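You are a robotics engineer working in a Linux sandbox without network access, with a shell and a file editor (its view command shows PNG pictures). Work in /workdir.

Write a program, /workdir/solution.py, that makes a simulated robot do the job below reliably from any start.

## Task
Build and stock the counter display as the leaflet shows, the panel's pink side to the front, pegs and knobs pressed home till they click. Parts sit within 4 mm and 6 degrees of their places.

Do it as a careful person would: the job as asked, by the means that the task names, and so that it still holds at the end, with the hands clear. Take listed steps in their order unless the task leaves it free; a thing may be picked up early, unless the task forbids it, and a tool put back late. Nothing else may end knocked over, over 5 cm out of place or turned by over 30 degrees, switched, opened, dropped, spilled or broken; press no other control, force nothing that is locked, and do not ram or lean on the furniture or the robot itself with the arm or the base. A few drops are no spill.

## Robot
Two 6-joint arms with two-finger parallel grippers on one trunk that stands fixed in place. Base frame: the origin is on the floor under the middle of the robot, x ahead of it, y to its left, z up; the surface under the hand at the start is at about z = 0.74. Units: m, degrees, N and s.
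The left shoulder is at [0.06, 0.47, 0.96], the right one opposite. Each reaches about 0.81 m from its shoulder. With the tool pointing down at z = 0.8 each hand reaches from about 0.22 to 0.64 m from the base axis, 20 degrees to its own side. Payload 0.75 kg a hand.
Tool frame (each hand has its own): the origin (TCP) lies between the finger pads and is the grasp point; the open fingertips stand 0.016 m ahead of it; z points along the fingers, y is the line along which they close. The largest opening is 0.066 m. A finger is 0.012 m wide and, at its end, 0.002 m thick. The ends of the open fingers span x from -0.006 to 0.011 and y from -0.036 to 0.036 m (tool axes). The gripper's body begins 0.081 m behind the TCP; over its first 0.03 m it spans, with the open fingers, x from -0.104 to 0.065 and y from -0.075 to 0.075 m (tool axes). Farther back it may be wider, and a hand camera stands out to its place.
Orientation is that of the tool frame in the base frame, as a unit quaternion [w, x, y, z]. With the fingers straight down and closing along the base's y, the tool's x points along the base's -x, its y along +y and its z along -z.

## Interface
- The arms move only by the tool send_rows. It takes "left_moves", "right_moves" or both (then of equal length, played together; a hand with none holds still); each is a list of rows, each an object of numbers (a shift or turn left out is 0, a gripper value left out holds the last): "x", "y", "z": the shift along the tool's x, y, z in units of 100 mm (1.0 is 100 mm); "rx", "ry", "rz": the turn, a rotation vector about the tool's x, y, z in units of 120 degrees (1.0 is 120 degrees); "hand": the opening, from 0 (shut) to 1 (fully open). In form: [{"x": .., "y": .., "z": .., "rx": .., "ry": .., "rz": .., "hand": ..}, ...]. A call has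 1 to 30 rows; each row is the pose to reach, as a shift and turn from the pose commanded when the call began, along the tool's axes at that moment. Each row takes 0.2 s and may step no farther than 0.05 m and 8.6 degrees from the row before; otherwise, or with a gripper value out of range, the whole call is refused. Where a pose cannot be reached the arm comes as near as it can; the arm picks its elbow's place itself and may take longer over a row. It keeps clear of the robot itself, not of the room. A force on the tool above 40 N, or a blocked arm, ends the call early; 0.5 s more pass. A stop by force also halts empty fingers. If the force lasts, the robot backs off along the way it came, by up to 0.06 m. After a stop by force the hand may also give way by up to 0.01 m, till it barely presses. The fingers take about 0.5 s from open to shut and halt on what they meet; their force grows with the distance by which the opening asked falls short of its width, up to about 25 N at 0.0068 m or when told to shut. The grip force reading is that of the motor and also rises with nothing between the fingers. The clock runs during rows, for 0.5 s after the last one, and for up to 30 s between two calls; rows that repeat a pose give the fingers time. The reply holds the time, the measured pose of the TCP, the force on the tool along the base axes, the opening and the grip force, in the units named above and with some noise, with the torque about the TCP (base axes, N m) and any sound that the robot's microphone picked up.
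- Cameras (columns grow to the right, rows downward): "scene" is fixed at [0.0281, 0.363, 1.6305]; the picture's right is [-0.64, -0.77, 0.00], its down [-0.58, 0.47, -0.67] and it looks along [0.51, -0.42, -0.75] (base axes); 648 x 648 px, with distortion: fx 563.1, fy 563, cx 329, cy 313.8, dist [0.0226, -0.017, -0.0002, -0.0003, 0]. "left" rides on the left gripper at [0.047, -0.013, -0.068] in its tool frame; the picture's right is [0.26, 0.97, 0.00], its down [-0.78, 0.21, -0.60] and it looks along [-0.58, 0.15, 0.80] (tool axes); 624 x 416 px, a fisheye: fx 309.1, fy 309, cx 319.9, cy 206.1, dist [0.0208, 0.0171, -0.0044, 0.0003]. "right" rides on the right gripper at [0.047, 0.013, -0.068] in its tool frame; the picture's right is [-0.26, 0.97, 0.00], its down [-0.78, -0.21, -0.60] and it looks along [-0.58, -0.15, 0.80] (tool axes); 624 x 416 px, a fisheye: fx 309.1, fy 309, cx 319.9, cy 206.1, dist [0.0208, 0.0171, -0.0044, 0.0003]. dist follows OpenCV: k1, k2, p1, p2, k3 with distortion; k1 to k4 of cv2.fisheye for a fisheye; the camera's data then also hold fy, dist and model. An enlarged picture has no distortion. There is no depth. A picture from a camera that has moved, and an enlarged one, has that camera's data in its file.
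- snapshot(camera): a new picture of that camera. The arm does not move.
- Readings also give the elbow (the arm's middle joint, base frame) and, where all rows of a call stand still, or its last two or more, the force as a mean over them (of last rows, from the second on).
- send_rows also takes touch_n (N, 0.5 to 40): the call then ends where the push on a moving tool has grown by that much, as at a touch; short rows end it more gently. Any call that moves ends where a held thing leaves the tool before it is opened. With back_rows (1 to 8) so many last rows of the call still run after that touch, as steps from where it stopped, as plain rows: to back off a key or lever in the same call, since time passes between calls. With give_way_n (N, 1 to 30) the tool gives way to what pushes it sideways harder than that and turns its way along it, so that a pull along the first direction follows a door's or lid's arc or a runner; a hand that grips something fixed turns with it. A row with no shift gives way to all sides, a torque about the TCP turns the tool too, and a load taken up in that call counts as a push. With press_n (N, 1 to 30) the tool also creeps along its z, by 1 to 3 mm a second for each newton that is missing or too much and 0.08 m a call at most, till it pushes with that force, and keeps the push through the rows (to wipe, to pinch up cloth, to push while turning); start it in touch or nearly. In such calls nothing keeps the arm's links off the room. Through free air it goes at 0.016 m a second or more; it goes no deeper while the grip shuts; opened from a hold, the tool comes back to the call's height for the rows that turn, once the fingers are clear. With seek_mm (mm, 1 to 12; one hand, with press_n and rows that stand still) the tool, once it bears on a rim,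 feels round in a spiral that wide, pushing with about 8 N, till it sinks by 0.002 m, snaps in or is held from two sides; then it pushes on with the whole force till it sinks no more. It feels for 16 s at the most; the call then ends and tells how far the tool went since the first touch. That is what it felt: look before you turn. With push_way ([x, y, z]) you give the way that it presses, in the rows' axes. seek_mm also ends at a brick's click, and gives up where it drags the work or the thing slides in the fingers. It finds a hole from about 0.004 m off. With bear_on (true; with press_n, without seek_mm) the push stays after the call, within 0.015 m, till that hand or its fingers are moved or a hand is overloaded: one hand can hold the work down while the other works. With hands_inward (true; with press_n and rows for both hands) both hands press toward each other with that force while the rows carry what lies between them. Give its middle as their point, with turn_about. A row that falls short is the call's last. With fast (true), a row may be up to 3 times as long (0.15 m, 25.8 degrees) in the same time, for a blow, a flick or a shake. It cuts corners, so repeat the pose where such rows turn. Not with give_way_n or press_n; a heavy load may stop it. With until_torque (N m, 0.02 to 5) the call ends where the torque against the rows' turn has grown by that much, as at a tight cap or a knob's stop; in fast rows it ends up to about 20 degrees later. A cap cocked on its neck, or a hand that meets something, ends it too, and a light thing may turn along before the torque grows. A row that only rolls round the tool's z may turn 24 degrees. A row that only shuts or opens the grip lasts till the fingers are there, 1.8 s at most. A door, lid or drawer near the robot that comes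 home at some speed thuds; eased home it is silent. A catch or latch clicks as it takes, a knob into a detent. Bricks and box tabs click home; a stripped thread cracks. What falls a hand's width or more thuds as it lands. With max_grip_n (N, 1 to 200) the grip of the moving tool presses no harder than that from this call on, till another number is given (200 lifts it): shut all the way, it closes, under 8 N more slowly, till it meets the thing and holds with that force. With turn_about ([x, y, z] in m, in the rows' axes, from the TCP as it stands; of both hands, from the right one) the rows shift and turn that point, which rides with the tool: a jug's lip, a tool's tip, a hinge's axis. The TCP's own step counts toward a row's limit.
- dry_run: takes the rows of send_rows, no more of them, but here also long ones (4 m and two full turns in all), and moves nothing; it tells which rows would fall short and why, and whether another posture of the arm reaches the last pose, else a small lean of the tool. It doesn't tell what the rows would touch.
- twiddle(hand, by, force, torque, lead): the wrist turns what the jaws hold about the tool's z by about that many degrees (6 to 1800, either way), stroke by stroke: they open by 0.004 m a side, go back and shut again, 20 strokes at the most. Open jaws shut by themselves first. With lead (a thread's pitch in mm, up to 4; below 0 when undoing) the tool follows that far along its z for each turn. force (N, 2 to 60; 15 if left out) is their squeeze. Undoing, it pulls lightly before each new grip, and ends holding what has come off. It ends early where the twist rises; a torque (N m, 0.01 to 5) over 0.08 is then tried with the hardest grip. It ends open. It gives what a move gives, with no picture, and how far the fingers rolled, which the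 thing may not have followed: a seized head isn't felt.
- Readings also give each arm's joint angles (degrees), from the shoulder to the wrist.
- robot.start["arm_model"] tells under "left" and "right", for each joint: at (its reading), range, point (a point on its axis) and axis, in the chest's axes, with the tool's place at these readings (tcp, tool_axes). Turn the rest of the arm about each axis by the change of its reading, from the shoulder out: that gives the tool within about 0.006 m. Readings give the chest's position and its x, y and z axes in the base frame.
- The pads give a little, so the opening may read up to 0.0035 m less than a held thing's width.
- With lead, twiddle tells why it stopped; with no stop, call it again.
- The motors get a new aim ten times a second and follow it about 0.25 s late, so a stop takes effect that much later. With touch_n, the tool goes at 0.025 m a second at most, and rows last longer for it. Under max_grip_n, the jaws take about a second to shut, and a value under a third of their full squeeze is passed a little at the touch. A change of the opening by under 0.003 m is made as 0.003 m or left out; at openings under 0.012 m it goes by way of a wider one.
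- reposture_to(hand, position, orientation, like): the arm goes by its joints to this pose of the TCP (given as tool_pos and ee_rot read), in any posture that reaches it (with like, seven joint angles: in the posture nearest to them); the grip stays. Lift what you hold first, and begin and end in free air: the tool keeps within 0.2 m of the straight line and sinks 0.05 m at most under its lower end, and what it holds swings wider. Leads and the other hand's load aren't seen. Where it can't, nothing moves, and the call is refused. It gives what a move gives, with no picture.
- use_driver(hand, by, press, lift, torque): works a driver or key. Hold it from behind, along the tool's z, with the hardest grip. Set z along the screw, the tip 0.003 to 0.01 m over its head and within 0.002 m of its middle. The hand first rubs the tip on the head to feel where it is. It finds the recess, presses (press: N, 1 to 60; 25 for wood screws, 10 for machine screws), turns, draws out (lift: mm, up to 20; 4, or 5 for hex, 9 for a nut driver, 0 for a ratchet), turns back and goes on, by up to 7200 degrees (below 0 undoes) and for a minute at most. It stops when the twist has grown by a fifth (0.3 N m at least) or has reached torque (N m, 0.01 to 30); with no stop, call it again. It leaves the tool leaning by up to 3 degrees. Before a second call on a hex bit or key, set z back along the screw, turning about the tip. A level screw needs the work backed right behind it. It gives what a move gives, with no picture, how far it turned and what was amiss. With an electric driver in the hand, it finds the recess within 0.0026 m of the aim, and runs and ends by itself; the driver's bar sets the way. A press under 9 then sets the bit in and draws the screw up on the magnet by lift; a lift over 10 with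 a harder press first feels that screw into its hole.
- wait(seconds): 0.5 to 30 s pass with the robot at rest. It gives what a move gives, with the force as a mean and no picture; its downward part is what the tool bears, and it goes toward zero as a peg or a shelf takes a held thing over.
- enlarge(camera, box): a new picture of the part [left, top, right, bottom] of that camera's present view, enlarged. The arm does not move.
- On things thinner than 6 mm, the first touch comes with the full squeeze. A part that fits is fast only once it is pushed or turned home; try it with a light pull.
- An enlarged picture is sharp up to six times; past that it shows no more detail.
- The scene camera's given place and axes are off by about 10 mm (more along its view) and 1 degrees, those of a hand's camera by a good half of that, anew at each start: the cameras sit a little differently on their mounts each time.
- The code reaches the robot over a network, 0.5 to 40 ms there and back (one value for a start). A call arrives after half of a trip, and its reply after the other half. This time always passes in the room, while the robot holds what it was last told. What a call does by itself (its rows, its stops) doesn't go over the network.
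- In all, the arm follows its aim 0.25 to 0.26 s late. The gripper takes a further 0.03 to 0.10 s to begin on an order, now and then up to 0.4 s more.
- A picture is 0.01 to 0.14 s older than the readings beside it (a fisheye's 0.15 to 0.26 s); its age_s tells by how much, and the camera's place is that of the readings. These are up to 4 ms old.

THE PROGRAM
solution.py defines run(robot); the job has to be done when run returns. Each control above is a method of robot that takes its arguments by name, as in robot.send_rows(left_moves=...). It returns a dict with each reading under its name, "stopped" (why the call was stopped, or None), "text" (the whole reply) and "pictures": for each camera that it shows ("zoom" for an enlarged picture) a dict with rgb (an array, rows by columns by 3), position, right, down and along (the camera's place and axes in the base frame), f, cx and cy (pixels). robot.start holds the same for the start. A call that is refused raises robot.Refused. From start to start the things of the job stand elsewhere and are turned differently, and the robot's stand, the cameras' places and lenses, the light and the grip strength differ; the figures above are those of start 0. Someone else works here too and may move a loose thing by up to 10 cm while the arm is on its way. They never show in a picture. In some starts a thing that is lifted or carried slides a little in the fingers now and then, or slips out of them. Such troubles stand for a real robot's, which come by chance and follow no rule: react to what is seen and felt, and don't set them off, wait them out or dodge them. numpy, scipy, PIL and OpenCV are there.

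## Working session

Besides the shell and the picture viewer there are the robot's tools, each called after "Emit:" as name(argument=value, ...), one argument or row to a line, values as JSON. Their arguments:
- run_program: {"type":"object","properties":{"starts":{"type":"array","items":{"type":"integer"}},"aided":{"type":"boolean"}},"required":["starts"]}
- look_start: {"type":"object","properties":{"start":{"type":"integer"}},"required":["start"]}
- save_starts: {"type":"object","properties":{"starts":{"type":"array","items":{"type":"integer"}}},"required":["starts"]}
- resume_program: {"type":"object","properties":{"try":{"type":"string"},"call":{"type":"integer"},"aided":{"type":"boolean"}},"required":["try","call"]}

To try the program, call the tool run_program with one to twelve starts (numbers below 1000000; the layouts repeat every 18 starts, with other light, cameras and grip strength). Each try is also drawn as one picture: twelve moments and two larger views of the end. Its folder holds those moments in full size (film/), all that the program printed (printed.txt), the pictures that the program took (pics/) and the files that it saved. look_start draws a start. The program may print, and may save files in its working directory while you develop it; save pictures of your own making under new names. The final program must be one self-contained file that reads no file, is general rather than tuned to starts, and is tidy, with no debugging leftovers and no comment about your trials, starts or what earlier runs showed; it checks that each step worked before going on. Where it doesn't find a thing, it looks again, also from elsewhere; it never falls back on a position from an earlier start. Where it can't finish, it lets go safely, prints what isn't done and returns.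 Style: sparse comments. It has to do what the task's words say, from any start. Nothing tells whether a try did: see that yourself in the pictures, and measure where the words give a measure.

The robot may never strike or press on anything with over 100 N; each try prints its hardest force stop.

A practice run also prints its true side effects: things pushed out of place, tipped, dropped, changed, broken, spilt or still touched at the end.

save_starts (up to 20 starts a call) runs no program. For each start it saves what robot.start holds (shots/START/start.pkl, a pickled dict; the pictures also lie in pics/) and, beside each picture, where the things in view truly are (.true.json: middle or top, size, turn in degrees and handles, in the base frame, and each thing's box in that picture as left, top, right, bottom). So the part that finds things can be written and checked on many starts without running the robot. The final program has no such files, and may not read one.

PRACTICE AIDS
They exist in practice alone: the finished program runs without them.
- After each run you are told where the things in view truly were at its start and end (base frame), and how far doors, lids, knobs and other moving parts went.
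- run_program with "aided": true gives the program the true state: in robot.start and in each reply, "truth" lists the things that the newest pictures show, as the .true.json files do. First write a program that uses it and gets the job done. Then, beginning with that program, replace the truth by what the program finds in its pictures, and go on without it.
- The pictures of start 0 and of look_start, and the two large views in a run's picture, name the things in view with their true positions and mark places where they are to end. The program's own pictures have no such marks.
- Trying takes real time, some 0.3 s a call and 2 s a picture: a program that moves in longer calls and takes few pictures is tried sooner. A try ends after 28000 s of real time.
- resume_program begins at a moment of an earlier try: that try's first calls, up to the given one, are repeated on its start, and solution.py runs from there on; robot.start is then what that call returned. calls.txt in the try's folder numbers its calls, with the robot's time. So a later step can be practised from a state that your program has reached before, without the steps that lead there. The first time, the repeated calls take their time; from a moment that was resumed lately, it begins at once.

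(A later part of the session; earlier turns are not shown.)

```bash
cd /workdir; cat src/10_base.py; cat src/04_belief.py
```

```text
# ---------------------------------------------------------------- bringing the base within reach

WORK = np.array([0.34, 0.012, -90 * DEG])  # where both arms reach all of the display
DRAG, DRAG_RADIUS = 13.0, 0.094  # the table's friction on the base, and its mean lever
LATTICE = np.array([0.015, 0.015, 7.5 * DEG])
# For tubs and knobs: the opening, the thickness, and the ways to set them down (tilts and height), the better first.
TUB = 0.056, 0.041, (((0,), TUB_HEIGHT), ((-90, 90), 21))
KNOB = 0.042, 0.0275, (((0,), KNOB_FLAT), ((-93, 93), 13.7))


def round_grasps(centre, beyond, most):
    """Grasps across a round thing, leaned from its axis by up to `most` degrees. The fingertips reach
    `beyond` the point of its axis at the height `centre`."""
    azimuth, tilt = grid(np.arange(0, 180, 12) * DEG, np.arange(-most, most + 1, 10) * DEG).T
    ways = leaning(azimuth, tilt)
    return pinches((centre * Z + beyond * ways) * MM, heading(azimuth + np.pi / 2), ways)


def steepness(body, grasps):
    """A bonus for grasps that come from above, and along a round thing's axis."""
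    return -(body.pose @ grasps)[:, 2, 2] - 0.5 * grasps[:, 2, 2] - 1.5


def base_handles():
    """Pinches on the walls of the wells and sockets: a tool pose in the base's frame, the wall's thickness, a toll."""
    walls = [((u, WELL_V, -7.5), Y, 31, (-36, -20, 0, 20, 36), 0) for u in (-37.5, 37.5)]
    walls += [((u, -68.5, -7.5), X, 13, (-36, -20, 0, 20, 36), 0) for u in WELLS[::2]]
    walls += [((u, SOCKET_V, -4.5), Y, 15.3, (-18, 18), 4) for u in (-157.4, 157.4)]
    for point, along, width, tilts, toll in walls:
        for tilt in np.array(tilts) * DEG:
            for grasp in pinches((np.array([point]) - along * point[2] * np.sin(tilt) * (0.5 if toll else 1)) * MM,
                                 np.cross(along, Z), along * np.sin(tilt) - Z * np.cos(tilt)):
                yield grasp, width * MM, toll + 3 * (1 - np.cos(tilt))


def base_pose(state):
    return pose(state * [1, 1, 0] + (TABLE + BASE_HEIGHT * MM) * Z, spin(2, state[..., 2]))


def state_of(place):
    return np.r_[place[:2, 3], bearing(place[:3, 0])]


def drag_wrench(move, lever):
    """The force and the torque at a handle, `lever` away from the middle, for a move (x, y, yaw) of the base."""
    scale = DRAG / norm(move * [1, 1, DRAG_RADIUS])[..., None]
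    force = scale * move * [1, 1, 0]
    return force, scale * move * [0, 0, DRAG_RADIUS ** 2] - np.cross(lever * [1, 1, 0], force)


@contextlib.contextmanager
def hidden(bodies):
    """Leaves the bodies out of what is known of the room for a while."""
    for body in bodies:
        body.known = False
    try:
        yield
    finally:
        for body in bodies:
            body.known = True


class Dragger(Handler):
    """Clears the way, and slides and turns the base to where it can be built on."""

    base_brought = False

    def base_state(self):
        return state_of(self.base.pose)

    def mounted(self):
        return [body for body in self.things if body.rides_on(self.base)]

    def base_lattice(self):
        """The cells, states and room of the free places for the base; the first is where it stands."""
        cells = grid(np.arange(-26, 12), np.arange(-16, 17), np.arange(48))
        cells = cells[np.argsort(cells.any(1), kind="stable")]
        states = self.base_state() + cells * LATTICE
        inside = (abs(states[:, :2] - (0.5, -0.05)) < (0.2, 0.16)).all(1) | (abs(cells[:, :2]) < 2).all(1)
        cells, states = cells[inside], states[inside]
        rim = np.array([(u, v, -30) for u, v in grid(np.linspace(-165, 165, 23), np.linspace(-75, 75, 11))
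                        if abs(u) == 165 or abs(v) == 75]) * MM
        flat = grid(MAP_X, MAP_Y, [TABLE + 0.004])[:, None]
        movable = [self.base, *self.tubs, *self.knobs, *self.mounted()]
        chart = self.gaps(flat, 0.0, movable, floor=-1).reshape(len(MAP_X), -1)
        room = []
        for some in np.array_split(states, 40):
            at = ((apply(base_pose(some), rim)[..., :2] - (MAP_X[0], MAP_Y[0])) / CELL).astype(np.float32)
            room += list(cv2.remap(chart.astype(np.float32), at[..., 1], at[..., 0], cv2.INTER_LINEAR).min(1))
        free = np.array(room) > min(0.012, room[0] - 0.002)
        return cells[free], states[free], np.array(room)[free]

    def base_way(self, pinch_torque):
        """The cheapest chain of strokes (arm, grasp, wall, states) that brings the base to its place."""
        cells, states, room = self.base_lattice()
        moves = np.array([m for m in grid(*[(-1, 0, 1)] * 3) if m.any()])
        lengths = norm(moves * [1, 1, 0.8]).astype(np.float32)
        index = np.full((60, 60, 48), len(cells))
        index[tuple(cells.T)] = np.arange(len(cells))
        after = np.array([index[tuple(((cells + m) % index.shape).T)] for m in moves])
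        options, tolls, torques = [], [], []
        others = [body for body in self.things + self.fixtures if body not in self.mounted()]
        for arm, (grasp, wall, toll) in itertools.product(self.arms, base_handles()):
            hand = arm.hand_beads(wall + 0.013)
            near = apply(self.base.pose @ np.array([grasp, backed(grasp, STAND_OFF)]), hand[:, :3])
            if arm.load or self.gaps(near, hand[:, 3], others, floor=-1).min() < 0.008:
                continue
            tools = base_pose(states) @ grasp
            fits = (arm.solve(tools)[1] > 0.1) & (apply(tools, arm.palm[-8:, :3])[..., 0].min(1) > PLATFORM_X + 0.01)
            fits[fits] = arm.solve(backed(tools[fits], STAND_OFF))[1] > 0.04
            if fits.any():
                lever = spin(2, states[0, 2] + np.arange(48) * LATTICE[2]) @ grasp[:3, 3]
                torque = abs(drag_wrench(moves[:, None] * LATTICE, lever)[1][..., 2])
                options.append((arm, grasp, wall))
                torques.append(np.where(torque < pinch_torque, 2 * torque, np.inf))
                tolls.append(np.where(fits, 1 + 0.02 / np.clip(room, 0.003, 0.05) + toll, np.inf))
        if not options:
            return None
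        tolls, torques = np.array(tolls, np.float32), np.array(torques, np.float32)
        away = norm(np.column_stack([states[:, :2] - WORK[:2], wrap(states[:, 2] - WORK[2])]) / LATTICE)
        barred = np.column_stack([np.where(np.isinf(tolls), tolls, 0), np.full(len(options), np.inf, np.float32)])
        left = barred + np.r_[np.where(away < 1.8, 8 * away, np.inf), 0].astype(np.float32)
        for _ in range(150):
            before = left.copy()
            for m, length in enumerate(lengths):
                onward = length * (tolls + torques[:, m, cells[:, 2]]) + left[:, after[m]]
                np.minimum(left[:, :-1], onward, out=left[:, :-1])
            np.minimum(left, left.min(0) + barred + 18, out=left)
            if (before == left).all():
                break
        strokes, node = [], 0
        while np.isfinite(left[:, node].min()):
            k = left[:, node].argmin()
            way = [states[node]]
            while True:
                onward = lengths * (tolls[k, node] + torques[k, :, cells[node, 2]]) + left[k, after[:, node]]
                if onward.min() > left[k, node] + 1e-3:
                    break
                way.append(way[-1] + moves[onward.argmin()] * LATTICE)
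                node = after[onward.argmin(), node]
            if away[node] < 1.8 and left[:, node].min() > 8 * away[node] - 1e-3:
                goal = np.r_[WORK[:2], way[-1][2] + wrap(WORK[2] - way[-1][2])]
                return strokes + [(*options[k], np.array(way[:max(1, len(way) - 1)] + [goal]))]
            strokes.append((*options[k], np.array(way)))

    def free_places(self, body, swept=None):
        """Some places on the table near a loose part that are free, and off the way whose distance `swept` tells."""
        places = grid(np.arange(0.26, 0.47, 0.02), np.arange(-0.54, 0.39, 0.02), [TABLE + 0.004])
        room = self.gaps(places[:, None], 0.0, [body], most=0.07, floor=-1)
        room = np.minimum(room, swept(places) - 0.01) if swept else room
        places = places[room > min(0.06, room.max() - 0.01)]
        before_pegs = cdist(places, [apply(peg.pose, -0.13 * Z) for peg in self.pegs]).min(1) < 0.07
        return places[np.argsort(norm(places - body.position) + 0.3 * before_pegs)[:48:6]] - 0.004 * Z

    def set_aside(self, body, swept=None, choose=None):
        """Stands a tub or a knob at a free place or, failing that, lays it there on its side, or as it lay."""
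        tub, choose = body in self.tubs, choose or self.choose_with_room
        opening, thickness, rests = TUB if tub else KNOB
        self.orient(body)
        grasps = round_grasps(-18, 0, 50 if body.pose[2, 2] > 0.9 else 160) if tub else round_grasps(-1.5, 4, 160)
        unrolled = pose(rotation=spin(2, np.pi / 2 - bearing(grasps[:, :3, 1]))) @ grasps
        ways = [([pose(height * MM * Z, spin(1, tilt * DEG)) for tilt in tilts], unrolled) for tilts, height in rests]
        for rests, held in ways + [([pose((body.position[2] - TABLE) * Z, body.pose[:3, :3])], grasps)]:
            targets = np.array([standing(*place, yaw) @ rest for place in self.free_places(body, swept)
                                for yaw in np.arange(0, 360, 30) * DEG for rest in rests])
            with contextlib.suppress(NoHold):
                bonus = steepness(body, grasps)
                arm, grasp, k = choose(body, grasps, bonus, opening, 0.045 * Z, targets, 0.04 * Z, held)
                self.approach(arm, body, grasp, opening, variances(2.5, 0), 0.04)
                self.clasp(arm, body, grasp, thickness)
                self.lift(arm, 0.045 * Z)
                targets = targets @ held[k] @ inv(grasp)
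                nearness = -2 * norm(targets[:, :3, 3] - body.position)
                return self.set_down(arm, self.best_target(arm, targets, 0.04 * Z, nearness))
        raise NoHold(f"no way to move the {body.name}")

    def lay_down(self, arm):
        """Puts the load on the table or, if it can't lie there, back where it was taken from."""
        part, rests = arm.load, []
        if part.kind in LYING:
            rolls = range(0, 360, 30) if part.kind in ("peg", "tub") else LYING[part.kind][4]
            rests = [lying(part.kind, roll) for roll in rolls]
        if part.kind in ("tub", "knob"):
            rests += [pose((TUB_HEIGHT if part.kind == "tub" else KNOB_FLAT) * MM * Z)]
        if part.kind == "knob":
            rests += [pose(13.7 * MM * Z, spin(1, 93 * DEG) @ spin(2, roll * DEG)) for roll in range(0, 360, 30)]
        targets = np.array([pose(place, spin(2, yaw)) @ rest for place in self.free_places(part)
                            for yaw in np.arange(0, 360, 30) * DEG for rest in rests] + [part.origin])
        room = self.gaps(apply(targets, part.beads[:, :3]), 0.0, [part], floor=-1)
        bonus = np.r_[np.where(room > 0.015, targets[:, 2, 2], -np.inf)[:-1], -9]
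        self.set_down(arm, self.best_target(arm, targets, 0.04 * Z, bonus))
        part.lost = True

    def loose_parts(self):
        return [body for body in self.tubs + self.knobs if body.known and not body.parent]

    def choose_with_room(self, part, grasps, bonus, opening, lift, *rest):
        """Chooses a grasp, and first moves loose parts aside if they leave none."""
        with contextlib.suppress(NoHold):
            return self.choose(part, grasps, bonus, opening, lift, *rest)
        loose = [body for body in self.loose_parts() if body is not part]
        with hidden(loose):
            arm, grasp, _ = self.choose(part, grasps, bonus, opening, lift, *rest)
        centres, radii = arm.beads(arm.solve(self.pick_stations(part, grasp, lift))[0], opening)

        def swept(points):
            return np.min([cdist(points + 0.02 * Z, station) - radii for station in centres], (0, 2))

        for body in loose:
            if swept(body.position[None] - 0.03 * Z)[0] < 0.035:
                self.set_aside(body, swept, self.choose)
        return self.choose(part, grasps, bonus, opening, lift, *rest)

    def stroke(self, arm, grasp, wall, states):
        """Pinches a wall of the base and leads the base through the states, as long as it follows."""
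        self.approach(arm, self.base, grasp, wall + 0.013, level(2, 1))
        self.clasp(arm, self.base, grasp, wall + 0.002)
        self.base.attach(None)
        arm.load, aimed = None, states[0]
        states[1:-1] = (states[:-2] + 2 * states[1:-1] + states[2:]) / 4
        for leg in np.array_split(states[1:], int(np.ceil((len(states) - 1) / 3))) + [states[-1:]] * 2:
            now = self.base_state()
            now[2] = aimed[2] + wrap(now[2] - aimed[2])
            slid = state_of(inv(base_pose(now)) @ arm.tool.pose @ inv(grasp))
            if abs(slid[2]) > 14 * DEG or arm.width < 0.6 * wall or norm((now - states[-1]) / LATTICE) < 0.4:
                break
            held, way = standing(*slid[:2], 0, slid[2]) @ grasp, np.vstack([now, leg])
            way = np.insert(way, range(1, len(way)), (way[:-1] + way[1:]) / 2, axis=0)
            places, aimed = base_pose(way[1:]), leg[-1]
            force, torque = drag_wrench(np.diff(way, axis=0), (places @ held - places)[:, :3, 3])
            went = self.follow(arm, arm.solve(places @ held)[0], np.hstack([force - 1.5 * Z, torque]))
            place = base_pose(state_of(arm.tool.pose @ inv(held)))
            self.base.put(place, level(2.5, 7, 0.3, 0.5), about=pose(apply(place @ grasp, TIP)))
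            seen = self.sight(arm.camera, self.base) > 0.5
            print("LEG", went, seen, np.round((self.base_state() - aimed)[:2] / MM), round(wrap(self.base_state() - aimed)[2] / DEG, 1), np.round(slid / [MM, MM, DEG], 1), arm.width, arm.wrench[:3])
            if not (went and seen):
                break
        self.relax(arm)
        self.release(arm)
        self.base.loosen(level(2, 2))
        if self.sight(arm.camera, self.base) < 0.5:
            raise Lost(self.base)

    def base_placed(self, leniency=1):
        miss = self.base_state() - WORK
        return norm(miss[:2]) < 0.013 * leniency and abs(wrap(miss[2])) < 4 * DEG * leniency

    def bring_base(self):
        for _ in range(20):
            if self.base_placed():
                self.base_brought = True
                return
            strokes = self.base_way(0.4) or self.base_way(0.9)
            if not strokes:
                break
            places = base_pose(np.vstack([stroke[-1] for stroke in strokes]))

            def swept(points):
                return self.base.shape.distance(apply(inv(places), points)).min(0)

            in_way = [body for body in self.loose_parts() if swept(body.position[None] - 0.01 * Z)[0] < 0.045]
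            if in_way:
                self.set_aside(in_way[RNG.integers(len(in_way))], swept)
            else:
                self.stroke(*strokes[0])
        raise NoHold("no way to bring the base within reach")

# ---------------------------------------------------------------- what is believed

class Belief:
    """One Gaussian over small corrections to every uncertain pose and joint."""

    def __init__(self, size=210):
        self.cov = np.zeros((size, size))
        self.members = []

    def enrol(self, member, count):
        first = self.members[-1].slot.stop if self.members else 0
        self.members.append(member)
        return slice(first, first + count)

    def reset(self, slot, cov):
        self.cov[slot], self.cov[:, slot] = 0, 0
        self.cov[slot, slot] = cov

    def rewrite(self, slot, rows):
        self.cov[slot] = rows @ self.cov
        self.cov[:, slot] = self.cov @ rows.T

    def learn(self, rows, info, pull, floor):
        shared = self.cov @ rows.T
        gain = shared @ np.linalg.inv(np.eye(len(rows)) + info @ (rows @ shared + floor))
        self.cov -= gain @ info @ shared.T
        self.cov = (self.cov + self.cov.T) / 2
        step = gain @ pull
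        for member in self.members:
            member.correct(step[member.slot])

    def save(self):
        return self.cov.copy(), [(member, dict(vars(member))) for member in self.members]

    def restore(self, saved):
        self.cov = saved[0].copy()
        for member, state in saved[1]:
            vars(member).update(state)


class Body:
    """An uncertain pose, given in the room or in another body."""

    def __init__(self, belief, name, shape=None):
        self.belief, self.name, self.kind, self.shape = belief, name, name.split()[-1], shape
        self.slot = belief.enrol(self, 6)
        self.parent, self.local, self.known = None, np.eye(4), False
        self.origin, self.lost = None, True  # where it was first found, and whether it has to be looked for
        self.beads = shape.beads() if shape else None

    @property
    def pose(self):
        return self.parent.pose @ self.local if self.parent else self.local

    @property
    def position(self):
        return self.pose[:3, 3]

    def rides_on(self, other):
        return self.parent is other or isinstance(self.parent, Body) and self.parent.rides_on(other)

    def correct(self, step):
        if step.any():
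            self.local = self.local @ nudge(step)

    def slope(self):
        """How this body's twist in the room follows the belief's corrections."""
        rows = self.parent.slope() if self.parent else np.zeros((6, len(self.belief.cov)))
        rows[:, self.slot] += adjoint(self.pose)
        return rows

    def slope_from(self, other):
        return adjoint(inv(self.pose)) @ (self.slope() - (other.slope() if other else 0))

    def put(self, place, cov, parent=None, about=None):
        """Starts afresh at a pose in the room; cov is given in the frame `about`."""
        self.parent, self.known = parent, True
        self.local = inv(parent.pose) @ place if parent else place
        self.belief.reset(self.slot, 0)
        self.loosen(cov, about)

    def loosen(self, cov, about=None):
        carry = np.eye(6) if about is None else adjoint(inv(self.pose) @ about)
        self.belief.cov[self.slot, self.slot] += carry @ cov @ carry.T

    def attach(self, parent):
        place = self.pose
        self.belief.rewrite(self.slot, self.slope_from(parent))
        self.parent, self.local = parent, inv(parent.pose) @ place if parent else place

    def doubt(self, other, point=(0, 0, 0)):
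        """The covariance of a point of this body against another body, in the room's axes."""
        rows = self.pose[:3, :3] @ (adjoint(inv(pose(point))) @ self.slope_from(other))[:3]
        return rows @ self.belief.cov @ rows.T
```

```bash
cd /workdir; cat src/02_parts.py; cat dev/harness.py; cat dev/dry.py; cat st l
```

```text
# ---------------------------------------------------------------- the parts (mm)

BASE_HEIGHT, SOCKET_U, SOCKET_V = 34.0, 142.0, 48.0
WELLS, WELL_V, WELL_DEPTH = (-75.0, 0.0, 75.0), -40.0, 12.0
POST_HEIGHT, TENON_X, TENON_LENGTH = 185.0, 4.0, 26.0
PANEL_HEIGHT, HEADER_HEIGHT = 132.0, 50.0
HOLES, HOLE_DROP = (-93.0, -31.0, 31.0, 93.0), 18.0
CARD_HOLE, CARD_OUT, CARD_SAG = 13.0, 25.0, 2.5
STUB, PEG_LENGTH, TUB_HEIGHT = 7.5, 53.0, 42.0
KNOB_FLAT, DOWEL = 11.5, 10.0


def base_shape():
    """x runs along the base, y to its rear; the origin is the middle of its top."""
    shape = Shape("white", 2.0).box((-165, 165), (-75, 75), (-BASE_HEIGHT, 0))
    for u in (-SOCKET_U, SOCKET_U):
        for a, b in ((X, Y), (Y, -X), (-X, -Y), (-Y, X)):
            middle = np.array([u, SOCKET_V, 0]) + 8.2 * a
            shape.edge(middle - 8.0 * b, middle + 8.0 * b, Z, -a)
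    for u in WELLS:
        shape.hole((u, WELL_V, 0), Z, 22.2)
    return shape


def post_shape():
    """x is the way the groove opens; the origin is the foot of the dowel."""
    foot = -POST_HEIGHT
    shape = Shape("wood", 1.5).box((-8, 8), (-11, 11), (foot, 0))
    cheek = (11, 0), (4.6, 0), (3, -3.7), (3, foot), (11, foot)
    for side in (-1, 1):
        shape.block([(x, side * y, z) for x in (8, 15.9) for y, z in cheek])
    shape.block([(TENON_X + a * half, b * half, foot - drop) for a, b in grid((-1, 1), (-1, 1))
                 for half, drop in ((8, 0), (8, TENON_LENGTH - 3), (6.5, TENON_LENGTH))])
    return shape.joined().lathe((2.8, 0), (2.8, 8), (1.55, 10), sharp=(2,), joints=(0,))


def panel_shape():
    """x runs along the panel, y to its rear; the origin is the middle of its top edge."""
    shape = Shape("pink", 1.5).box((-136.5, 136.5), (-2.5, 2.5), (-PANEL_HEIGHT, 0))
    for u in HOLES:
        shape.hole((u, -2.5, -HOLE_DROP), -Y, 4.2).hole((u, 2.5, -HOLE_DROP), Y, 4.2)
    return shape


def header_shape():
    return Shape("white", 2.0).box((-136.5, 136.5), (-2.5, 2.5), (-HEADER_HEIGHT, 0))


def peg_shape():
    """z runs towards the stub; the origin is the face of the collar that meets the panel."""
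    shape = Shape("steel", 0.7, 0.17).lathe((9.5, -3), (9.5, 0), sharp=(0, 1))
    shape.lathe((5, -43), (5, -3), joints=(0, 1)).lathe((3.7, 0), (3.7, 5.7), (2.7, STUB), joints=(0,))
    return shape.lathe((2.6, -52.3), (6, -47.5), (6, -45.4), (5, -43), sharp=(0,), joints=(3,))


def card_shape(colour):
    """y runs to the card's back; the origin is the middle of its hole."""
    shape = Shape(colour, 1.0).box((-24, 24), (-1, 1), (CARD_HOLE - 82, CARD_HOLE))
    shape.box((-29, 29), (-5.3, 5.3), (CARD_HOLE - 72, CARD_HOLE - 42), edges=False).joined()
    return shape.hole((0, -1, 0), -Y, 7.5).hole((0, 1, 0), Y, 7.5)


def knob_shape():
    """The origin is its middle, and the hole opens towards -z."""
    profile = np.array([(11.1, 0), (14, 4), (13.4, 15.6), (8, 21.7), (0, 25)]) - (0, KNOB_FLAT)
    return Shape("pink", 0.8, 0.22).lathe(*profile).hole((0, 0, 0.6 - KNOB_FLAT), -Z, 3.8)


def ball_shape():
    """Stands in for a knob while it isn't known which way up that lies."""
    angles = np.linspace(0, np.pi, 11)
    return Shape("pink", 1.5, 0.8).lathe(*(13.2 * np.column_stack([np.sin(angles), -np.cos(angles)])).round(3))


def tub_shape(colour):
    """The origin is the middle of the lid's top."""
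    shape = Shape(colour, 1.0).lathe((21, -9), (21, 0), sharp=(0, 1))
    shape.solids.append(Solid([(z * Z + 20 * s) * MM for z in (-42, -9) for s in ring_of(Z, 12)]))
    return shape


def rack_shape(half_length, half_width, height):
    """A block that is screwed down by a tab at each end."""
    shape = Shape("wood").box((-half_length, half_length), (-half_width, half_width), (0, height), False)
    return shape.box((-half_length - 24, half_length + 24), (-11, 11), (0, 6), False)


def fingers_shape(width):
    """The fingers' outline as the hand's own camera sees it, in the tool frame."""
    shape = Shape("finger", 0.8)
    corners = np.array([(13.5, 12.0, -8), (8.7, 1.5, 16), (8.7, 0, 16), (-1.1, -0.15, 15.65), (-11.8, 2.8, -14)])
    front, back, inner, outer = (1, 0, 0.35), (-1, 0, 0.33), (0, -1, -0.08), (0, 1, 0.3)
    for side in (-1, 1):
        flip = np.array([1, side, 1])
        line = (corners + Y * width / MM / 2) * flip
        for i, (first, second) in enumerate(((front, outer), (front, Z), (inner, Z), (inner, back))):
            shape.edge(line[i], line[i + 1], flip * first, flip * second)
    return shape


def finger_beads():
    """Spheres that fill one finger, whose tip's inner face lies at y = 0."""
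    beads = []
    for z in (15, 12, 8.5, 4, -1.5, -8, -16, -26, -38, -50, -64):
        left = np.interp(z, (-64, -52, -14, 16), (-22, -29, -11.8, -1.1))
        right = np.interp(z, (-64, -52, -35, 16), (22, 33, 21, 8.7))
        inner, outer = 0.094 * (16 - z), np.interp(z, (-64, -40, -8, 16), (28, 24, 12, 1.5))
        radius = (outer - inner) / 2
        count = int((right - left) / max(1.6 * radius, 3.5)) + 1
        beads += [(x, inner + radius, z, radius) for x in np.linspace(left + radius, right - radius, count)]
    return np.array(beads) * MM


def palm_beads(side):
    """Spheres that fill the gripper's body, both cameras and the wrist."""
    beads = [(x, y, -84, 15) for x in (-8, 5) for y in np.linspace(-64, 64, 9)]
    beads += [(x, 0, -110, 27) for x in (-18, 0)] + [(-52, 0, -122, 17), (26, 0, -94, 14)]
    beads += [(x, y, z, 15) for x, z in ((-72, -123), (-78, -108), (-93, -115), (-94, -105)) for y in (-10, 10)]
    beads += [(55, -15 * side, -77, 13), (38, -10 * side, -84, 9), (0, 0, -150, 40), (0, 0, -195, 36)]
    return np.array(beads) * MM
from lib import *
import lib,os,traceback
from log import Logged
def fmt(v,k=1): return '['+' '.join('%.*f'%(k,x) for x in np.ravel(v))+']'
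def twist(t): return fmt(t[:3]/MM)+fmt(t[3:]/DEG)
lib.fmt=fmt;lib.twist=twist
def dev(cls):
    class Dev(cls):
        quiet=False
        def identify(s,*a,**k):
            s.quiet=True
            try: return cls.identify(s,*a,**k)
            finally: s.quiet=False
        def survey(s):
            s.kept=[]
            try: return cls.survey(s)
            finally:
                if not os.path.exists('sv.pkl'): pickle.dump((s.robot.start,[None,None]+s.kept),open('sv.pkl','wb'))
                s.kept=None
        def picture(s,camera,*a):
            p=cls.picture(s,camera,*a)
            if getattr(s,'kept',None) is not None and len(s.kept)<10: s.kept.append((camera.name,p,Shot(None,None,s.arms).stance))
            return p
        def find_all(s,shots):
            cls.find_all(s,shots)
            if any(b.lost for b in s.things): s.robot.note('missing:',[b.name for b in s.things if b.lost])
        def send(s,arm,commands,hand=None,**o):
            import inspect
            q0,c0=arm.joints,arm.refine(arm.joints,arm.command);r=cls.send(s,arm,commands,hand,**o)
            with open('moves.pkl','ab') as f: pickle.dump((s.robot.n+s.robot.before,arm.side,[x.function for x in inspect.stack(0)[1:4]],q0,c0,np.array(commands),arm.joints,arm.weight(arm.joints),r,arm.load and arm.load.name,arm.drift,arm.stick),f)
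            return r
        def study(s,shot,body,least=.5):
            if s.quiet: return cls.study(s,shot,body,least)
            before=inv(shot.camera.pose)@body.pose;got=[];old=lib.match
            def spy(*a):
                r=old(*a);got.append(r);return r
            lib.match=spy
            try: r=cls.study(s,shot,body,least)
            finally: lib.match=old
            n=s.robot.n+s.robot.before;os.makedirs('ov',exist_ok=True)
            if not hasattr(shot,'im'): shot.im=(np.clip(shot.view.rgb,0,1)[...,::-1]**.8*255).astype(np.uint8).copy();shot.name='ov/%04d_%03d_%s.jpg'%(n,len(os.listdir('ov')),shot.camera.name[0])
            if got and got[0]:
                sg=got[0][5];k=shot.view.focal[0]/sg.view.focal[0]
                for u,g in zip((sg.pixels+.5)*k-.5,sg.good):
                    cv2.circle(shot.im,(int(round(u[0])),int(round(u[1]))),1,(0,255,0) if g>.4 else (0,0,255),-1)
                s.robot.note('   see',shot.name[3:-4],body.name,'%.2f %d'%r,twist(got[0][4]))
            else: s.robot.note('   see',shot.name[3:-4],body.name,'out of sight')
            cv2.imwrite(shot.name,shot.im,[cv2.IMWRITE_JPEG_QUALITY,92]);return r
    return Dev
def checkpoint(job,name):
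    r=job.robot;job.robot=None;c=job.__class__;job.__class__=Finder
    for k,v in job.lenses.items():
        v.rgb=v.hsv=v.likeness=v.colour=None
    with open(name+'.pkl','wb') as f: pickle.dump((job,r.n+r.before),f)
    job.robot=r;job.__class__=c;r.note('CHECKPOINT',name,r.n+r.before)
def reshape(job):
    fresh={'base':base_shape,'panel':panel_shape,'header':header_shape,'post':post_shape,'peg':peg_shape,'knob':knob_shape if job.knobs[0].parent else ball_shape}
    for b in job.things:
        kind=b.name.split()[-1]
        ball=b.shape.roughness>.0007
        b.shape=(BALL if ball else knob_shape()) if kind=='knob' else fresh[kind]() if kind in fresh else (card_shape if kind=='card' else tub_shape)(b.name.split()[0]);b.beads=b.shape.beads()
    for b in job.things+job.fixtures: b.kind=b.name.split()[-1]
    job.base_brought=job.base_brought or job.base_placed(1.3)
    for b in job.things:
        if not hasattr(b,'origin'): b.origin,b.lost=b.pose,False
    for a in job.arms:
        a.palm=palm_beads(a.sign)
        for k,v in (('stick',np.zeros(6)),('way_out',None),('opening',.04),('held_width',a.width)):
            if not hasattr(a,k): setattr(a,k,v)
    for b in job.fixtures: b.shape.shiny=False
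    for b,n in zip(job.fixtures,('sheet rack','post rack','card rack','peg rack','knob rack')):
        if b.name=='rack': b.name=n
        if b.name=='peg rack': b.shape=rack_shape(84,13,12)
    if job.panel.parent is None and job.panel.position[0]>.7 and abs(job.panel.pose[0,2]+.03)>.03:
        h=job.header.pose;job.panel.put(standing(*apply(h,(0,.053,0))[:2],h[2,3]-.05,bearing(h[:3,0]))@turn(2*DEG*X)@pose(.132*Z),level(1,.3,.5,.5),job.header);job.panel.attach(None)
    if hasattr(job,'prepare'): job.prepare()
def begin(robot,cls,resume=None):
    robot=Logged(robot);lib.print=robot.note;cls=dev(cls)
    if resume is None: return cls(robot)
    job,n=pickle.load(open('/workdir/runs/'+resume+'.pkl','rb'));job.__class__=cls;job.robot=robot;robot.before=n;robot.n=0
    reshape(job);return job
def where(job,bodies=None):
    print(' '.join('%s%s'%(b.name[:5],np.round(b.position,3).tolist()) for b in bodies or job.things).replace(', ',','))
def gather(job,arm,target,dirs,radii,bodies,out,near=.11,far=.2):
    for d in dirs:
        d=unit(d)
        try: job.travel(arm,job.vantage(arm,[target],lambda ways:8*ways@d,near,far,skip=bodies),hand=OPENING)
        except Trouble as e: print(e);continue
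        for r in radii:
            p=job.picture(arm.camera,None if r is None else target,r)
            out.append((p,job.gains[arm.side],[inv(arm.camera.pose)@b.pose for b in bodies],arm.camera.pose))
    return out

def which(robot,names):
    """the checkpoint whose joints are those of this start"""
    def far(n):
        job=pickle.load(open('/workdir/runs/'+n+'.pkl','rb'))[0]
        return sum(abs(np.delete(robot.start[a.side+'_joint angles'],2)*DEG*a.mirror-a.joints).sum() for a in job.arms)
    return min(names,key=far)
def steps(job,todo):
    for name,f,*a in todo:
        name=name.replace(' ','');job.robot.note('STEP',name,'t=%s'%job.robot.last.get('t'),time.strftime('%H:%M:%S'))
        try: job.persist(f,*a)
        except Exception:
            job.robot.note(traceback.format_exc());print('FAILED',name,traceback.format_exc().splitlines()[-1]);return False
        checkpoint(job,name)
    return True
def remaining(job,after):
    todo=job.steps();return todo[[t[0].replace(' ','') for t in todo].index(after.split('/')[-1])+1:]
def peeking(w):
    def tr(name):
        p=w.robot.snapshot(camera='scene');return str([[v for k,v in t.items() if k in('centre','yaw','tilt','foot_top_z')] for t in p.get('truth',[]) if name in t['name']])
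    w.__class__.peek=lambda s,name:tr(name)
from d9 import *
from harness import fmt,twist,reshape,where
import traceback,lib
def dry(cls):
    class Dry(cls):
        rows=0;calls=0;pics=0;worst=9
        def send(s,arm,commands,hand=None,**o):
            s.calls+=1;s.rows+=len(commands)
            if hand is not None: arm.width=hand if hand>0 else getattr(s,'_thick',.01)
            return True
        def follow(s,arm,path,*a,**k):
            cls.follow(s,arm,path,*a,**k);arm.drift*=0;arm.joints=np.array(path[-1]);arm.command=arm.flange(arm.rest(arm.joints));return True
        def ease(s,arm,goal,*a,**k): arm.joints=arm.solve(goal)[0];s.calls+=1;return True
        def press(s,*a): return True
        def resume(s,arm): arm.calls=0
        def settle(s,arm,goal,*a,**k): arm.joints=arm.solve(goal)[0];return True
        def shoot(s,camera,target=None,radius=None): s.pics+=1;return Shot(None,camera,s.arms)
        def study(s,shot,body,least=.5): return .9,100
        def clasp(s,arm,body,grasp,thickness,*a,**k): s._thick=thickness;return cls.clasp(s,arm,body,grasp,thickness,*a,**k)
    return Dry
def dry_world(k,cls):
    w=world(k,dry(cls));reshape(w);lib.print=lambda *a,**k:None
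    for a in w.arms: a.joints=a.solve(aim((0.27,0.45*a.sign,1.07),0,5*DEG))[0]
    return w
def cp(name,cls):
    job,n=pickle.load(open('/workdir/runs/'+name+'.pkl','rb'));job.__class__=dry(cls);reshape(job)
    lib.print=lambda *a,**k:print(*a) if str(a[0]).startswith(('GRASP','no ','the ')) else None
    return job
class _R:
    class Refused(Exception): pass
_dw,_cp=dry_world,cp
def dry_world(k,cls):
    w=_dw(k,cls);w.robot=_R;return w
def cp(name,cls):
    w=_cp(name,cls);w.robot=_R;return w
#!/bin/bash
# st run : troubles per start
cd /workdir; for d in runs/$1*; do echo "== $d $(tail -1 $d/printed.txt | cut -c1-150) | $(grep STEP $d/log.txt | tail -1) calls $(grep -c '^#' $d/log.txt)"; grep -v "^#\|^  \|^GRASP\|^LEG\|^CHECK\|^Traceback\|^$" $d/log.txt | awk '/^STEP/{s=$2;next}{print "   " s ": " $0}' | cut -c1-140; grep "stopped\|REFUSED\|slip\|thud\|left the\|leaves" $d/log.txt | sed 's/send_rows //; s/_moves//; s/(the readings.*//' | cut -c1-210 | head -${2:-5}; done
#!/bin/bash
cd /workdir; ./lg $1 | grep -v "^  File\|^    [a-z~^]\|^  *[~^]\|see \|^#.*[0-9]$" | cut -c1-${2:-200}
```

```bash
cd /workdir; ./l 073_start90 220 | awk '/^STEP peg2/{f=1} f' | grep -v "^#" | head -70
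```

```text
STEP peg2 t=769.0 07:28:38
GRASP peg right [0.0 -3.0 -22.9] z [0.00 -0.98 0.17] x [0.00 0.17 0.98] -0.21
  > at peg [0.5 -0.2 0.0][-0.1 0.2 0.1] [-13 26 115 2 29 157]
  > lift 0 [1.9 -0.1 9.5]
  > lift 0 [0.8 0.5 17.9]
  > lift 0 [0.3 0.2 30.7]
  > regarded peg aside [0.0 -0.7 1.0] gaps [22.7] sd [0.51 0.73 0.42] tilt [0.4 -0.3 -0.2]
  > seen peg aside [0.0 -0.4 0.2] gaps [6.8] sd [0.19 0.43 0.26] tilt [0.1 -0.3 0.2]
  > eased peg aside [-0.0 -0.4 0.7] gaps [2.9] sd [0.23 0.45 0.29] tilt [-0.1 0.1 -0.1]
  > eased peg aside [-0.0 0.2 0.6] gaps [2.1] sd [0.24 0.46 0.29] tilt [-0.0 0.0 -0.1]
  > eased peg aside [0.0 -0.7 -1.1] gaps [3.9] sd [0.27 0.47 0.32] tilt [0.1 -0.1 0.2]
  > eased peg aside [0.0 -1.2 0.9] gaps [0.8] sd [0.30 0.49 0.34] tilt [-0.2 0.1 -0.1]
  > pecked peg aside [0.0 0.3 -1.1] gaps [-4.3] sd [0.34 0.51 0.37] tilt [-0.1 -0.0 -0.3]
  > seen peg aside [-0.0 0.4 -1.4] gaps [-1.0] sd [0.37 0.52 0.31] tilt [-1.5 0.8 -0.3]
  > lead [0.0 -0.2 0.2]
  > seen peg aside [0.0 0.4 -0.6] gaps [8.7] sd [0.19 0.41 0.24] tilt [1.3 -0.6 -0.1]
  > eased peg aside [0.0 -1.1 -1.0] gaps [2.0] sd [0.25 0.44 0.29] tilt [0.0 -0.5 -0.2]
  > eased peg aside [0.0 -0.5 -0.9] gaps [2.2] sd [0.27 0.44 0.30] tilt [-0.0 0.1 -0.1]
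  > eased peg aside [0.0 0.5 -0.6] gaps [3.3] sd [0.28 0.45 0.31] tilt [-0.0 0.2 -0.2]
  > eased peg aside [0.0 -0.1 -0.1] gaps [2.7] sd [0.28 0.45 0.31] tilt [-0.0 0.3 -0.2]
  > pecked peg aside [0.0 0.6 -1.3] gaps [-3.0] sd [0.33 0.47 0.35] tilt [0.0 0.3 -0.2]
  > seen peg aside [-0.0 0.6 -1.2] gaps [-1.4] sd [0.36 0.49 0.30] tilt [-0.6 0.7 -0.2]
  > lead [0.0 -0.3 0.3]
  > seen peg aside [0.0 0.1 -1.2] gaps [11.4] sd [0.19 0.41 0.24] tilt [1.1 -0.5 -0.2]
  > eased peg aside [-0.0 2.2 1.8] gaps [1.9] sd [0.26 0.43 0.29] tilt [-0.2 0.3 0.4]
  > eased peg aside [-0.0 -0.5 0.4] gaps [2.5] sd [0.28 0.44 0.31] tilt [-0.1 -0.1 -0.2]
  > pecked peg aside [0.0 -1.2 -1.2] gaps [-3.6] sd [0.32 0.47 0.34] tilt [-0.0 -0.2 -0.3]
  > seen peg aside [-0.0 -1.7 -0.9] gaps [-0.4] sd [0.35 0.48 0.29] tilt [-1.6 0.5 -0.3]
  > lead [0.0 0.6 0.7]
  > seen peg aside [0.0 -0.6 -0.3] gaps [9.7] sd [0.19 0.39 0.24] tilt [0.5 -0.9 0.2]
  > eased peg aside [0.0 0.2 -0.3] gaps [3.4] sd [0.24 0.41 0.28] tilt [-0.3 -0.3 -0.1]
  > eased peg aside [-0.0 1.0 0.2] gaps [2.1] sd [0.27 0.43 0.30] tilt [-0.1 -0.2 -0.2]
  > eased peg aside [-0.0 0.3 0.9] gaps [1.7] sd [0.29 0.44 0.32] tilt [-0.2 -0.0 0.1]
  > pecked peg aside [-0.0 1.2 0.2] gaps [-3.4] sd [0.33 0.46 0.35] tilt [-0.2 -0.0 0.1]
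  > seen peg aside [-0.0 1.4 0.3] gaps [-1.6] sd [0.35 0.47 0.28] tilt [-1.4 0.5 0.1]
  > lead [0.0 0.1 0.6]
  > seen peg aside [0.0 -0.4 0.0] gaps [10.5] sd [0.19 0.39 0.24] tilt [0.9 -0.6 -0.1]
  > eased peg aside [0.0 -0.3 -0.1] gaps [2.2] sd [0.24 0.41 0.28] tilt [0.1 -0.2 0.1]
  > eased peg aside [-0.0 0.0 0.8] gaps [1.1] sd [0.25 0.42 0.28] tilt [0.0 -0.1 0.1]
  > pecked peg aside [0.0 -0.3 -0.4] gaps [-4.6] sd [0.29 0.44 0.32] tilt [-0.2 -0.0 -0.3]
  > seen peg aside [-0.0 -0.3 -0.2] gaps [-1.6] sd [0.34 0.45 0.28] tilt [-1.5 0.8 -0.3]
GRASP brace [-31.0 6.4 -31.0] [0.59 -0.41 -0.70] 0.15
  > braced [0.2 -0.0 -0.6][0.0 -0.2 -0.1] [35 43 69 44 78 10]
  > press 2.0 2.0 [-0.1 1.9 -1.6] [0.0 0.1 0.2] [1 6 3] [18 -11 -4] [-3.2 -2.5 -1.0]
  > press 4.5 4.5 [-0.8 2.0 -1.8] [-0.8 0.3 0.4] [-9 -7 1] [7 -2 -1] [0.8 4.0 11.3]
  > press 7.0 7.0 [-1.2 2.2 -1.8] [-1.2 0.5 -0.2] [-9 -2 2] [14 -5 -2] [-1.1 2.0 5.8]
  > press 9.5 9.5 [-0.7 2.8 -1.6] [-0.9 1.0 -0.1] [-4 6 4] [14 -4 -2] [-7.3 -0.0 -4.0]
  > press 12.0 12.0 [-0.7 2.6 -2.0] [-0.8 1.3 0.9] [-14 -5 2] [11 -0 -2] [-1.5 4.0 6.8]
  > press 14.5 14.5 [-1.2 2.8 -2.0] [-1.2 0.9 3.7] [-19 -8 -1] [5 6 -2] [-0.4 6.4 15.6]
  > press 17.0 17.0 [-1.1 2.9 -2.1] [-1.2 0.8 3.9] [-18 -4 2] [13 2 -1] [-1.7 4.9 7.5]
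  > press 19.5 19.5 [-0.6 3.4 -1.7] [-1.1 1.3 2.6] [-18 -2 3] [27 -4 -0] [-3.4 4.6 5.0]
  > press 22.0 22.0 [1.1 2.6 -1.8] [-1.9 1.0 2.9] [-24 -9 2] [23 -3 -2] [-1.2 8.3 12.5]
the peg does not click
  > regarded peg aside [0.0 0.6 2.0] gaps [27.9] sd [0.67 1.02 0.40] tilt [0.0 0.8 0.4]
  > seen peg aside [0.0 -3.4 0.3] gaps [5.6] sd [0.21 0.53 0.21] tilt [0.4 -0.3 -0.4]
  > eased peg aside [-0.0 1.9 0.9] gaps [4.8] sd [0.25 0.54 0.25] tilt [0.2 -0.1 0.2]
  > eased peg aside [0.0 -0.6 -2.6] gaps [1.8] sd [0.27 0.55 0.26] tilt [0.1 0.1 -0.4]
  > eased peg aside [0.0 0.1 -1.3] gaps [2.8] sd [0.28 0.55 0.27] tilt [-0.0 0.2 -0.4]
  > eased peg aside [-0.0 0.6 0.5] gaps [1.9] sd [0.30 0.56 0.29] tilt [-0.2 0.1 0.2]
  > pecked peg aside [-0.0 1.8 0.4] gaps [-3.2] sd [0.35 0.59 0.34] tilt [0.1 0.1 0.2]
  > seen peg aside [-0.0 1.7 0.5] gaps [-1.8] sd [0.88 0.63 0.25] tilt [-0.4 0.3 0.1]
  > lead [0.0 -0.5 -0.4]
  > seen peg aside [-0.0 0.4 0.1] gaps [12.0] sd [0.20 0.45 0.20] tilt [0.4 -0.7 -0.1]
  > eased peg aside [-0.0 0.0 0.9] gaps [3.2] sd [0.27 0.48 0.27] tilt [-0.1 0.1 0.4]
  > eased peg aside [0.0 -0.9 0.2] gaps [2.2] sd [0.28 0.48 0.27] tilt [-0.2 0.3 0.1]
  > eased peg aside [-0.0 0.5 -0.0] gaps [2.7] sd [0.31 0.49 0.30] tilt [0.1 0.1 -0.2]
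  > eased peg aside [0.0 -0.6 -0.6] gaps [1.4] sd [0.32 0.50 0.31] tilt [0.1 -0.5 0.2]
  > pecked peg aside [0.0 -1.0 -1.4] gaps [-3.9] sd [0.35 0.52 0.34] tilt [-0.0 -0.1 -0.1]
  > seen peg aside [0.0 -1.1 -1.0] gaps [-1.5] sd [0.39 0.55 0.21] tilt [-0.8 0.4 -0.1]
  > lead [-0.0 0.4 0.1]
```

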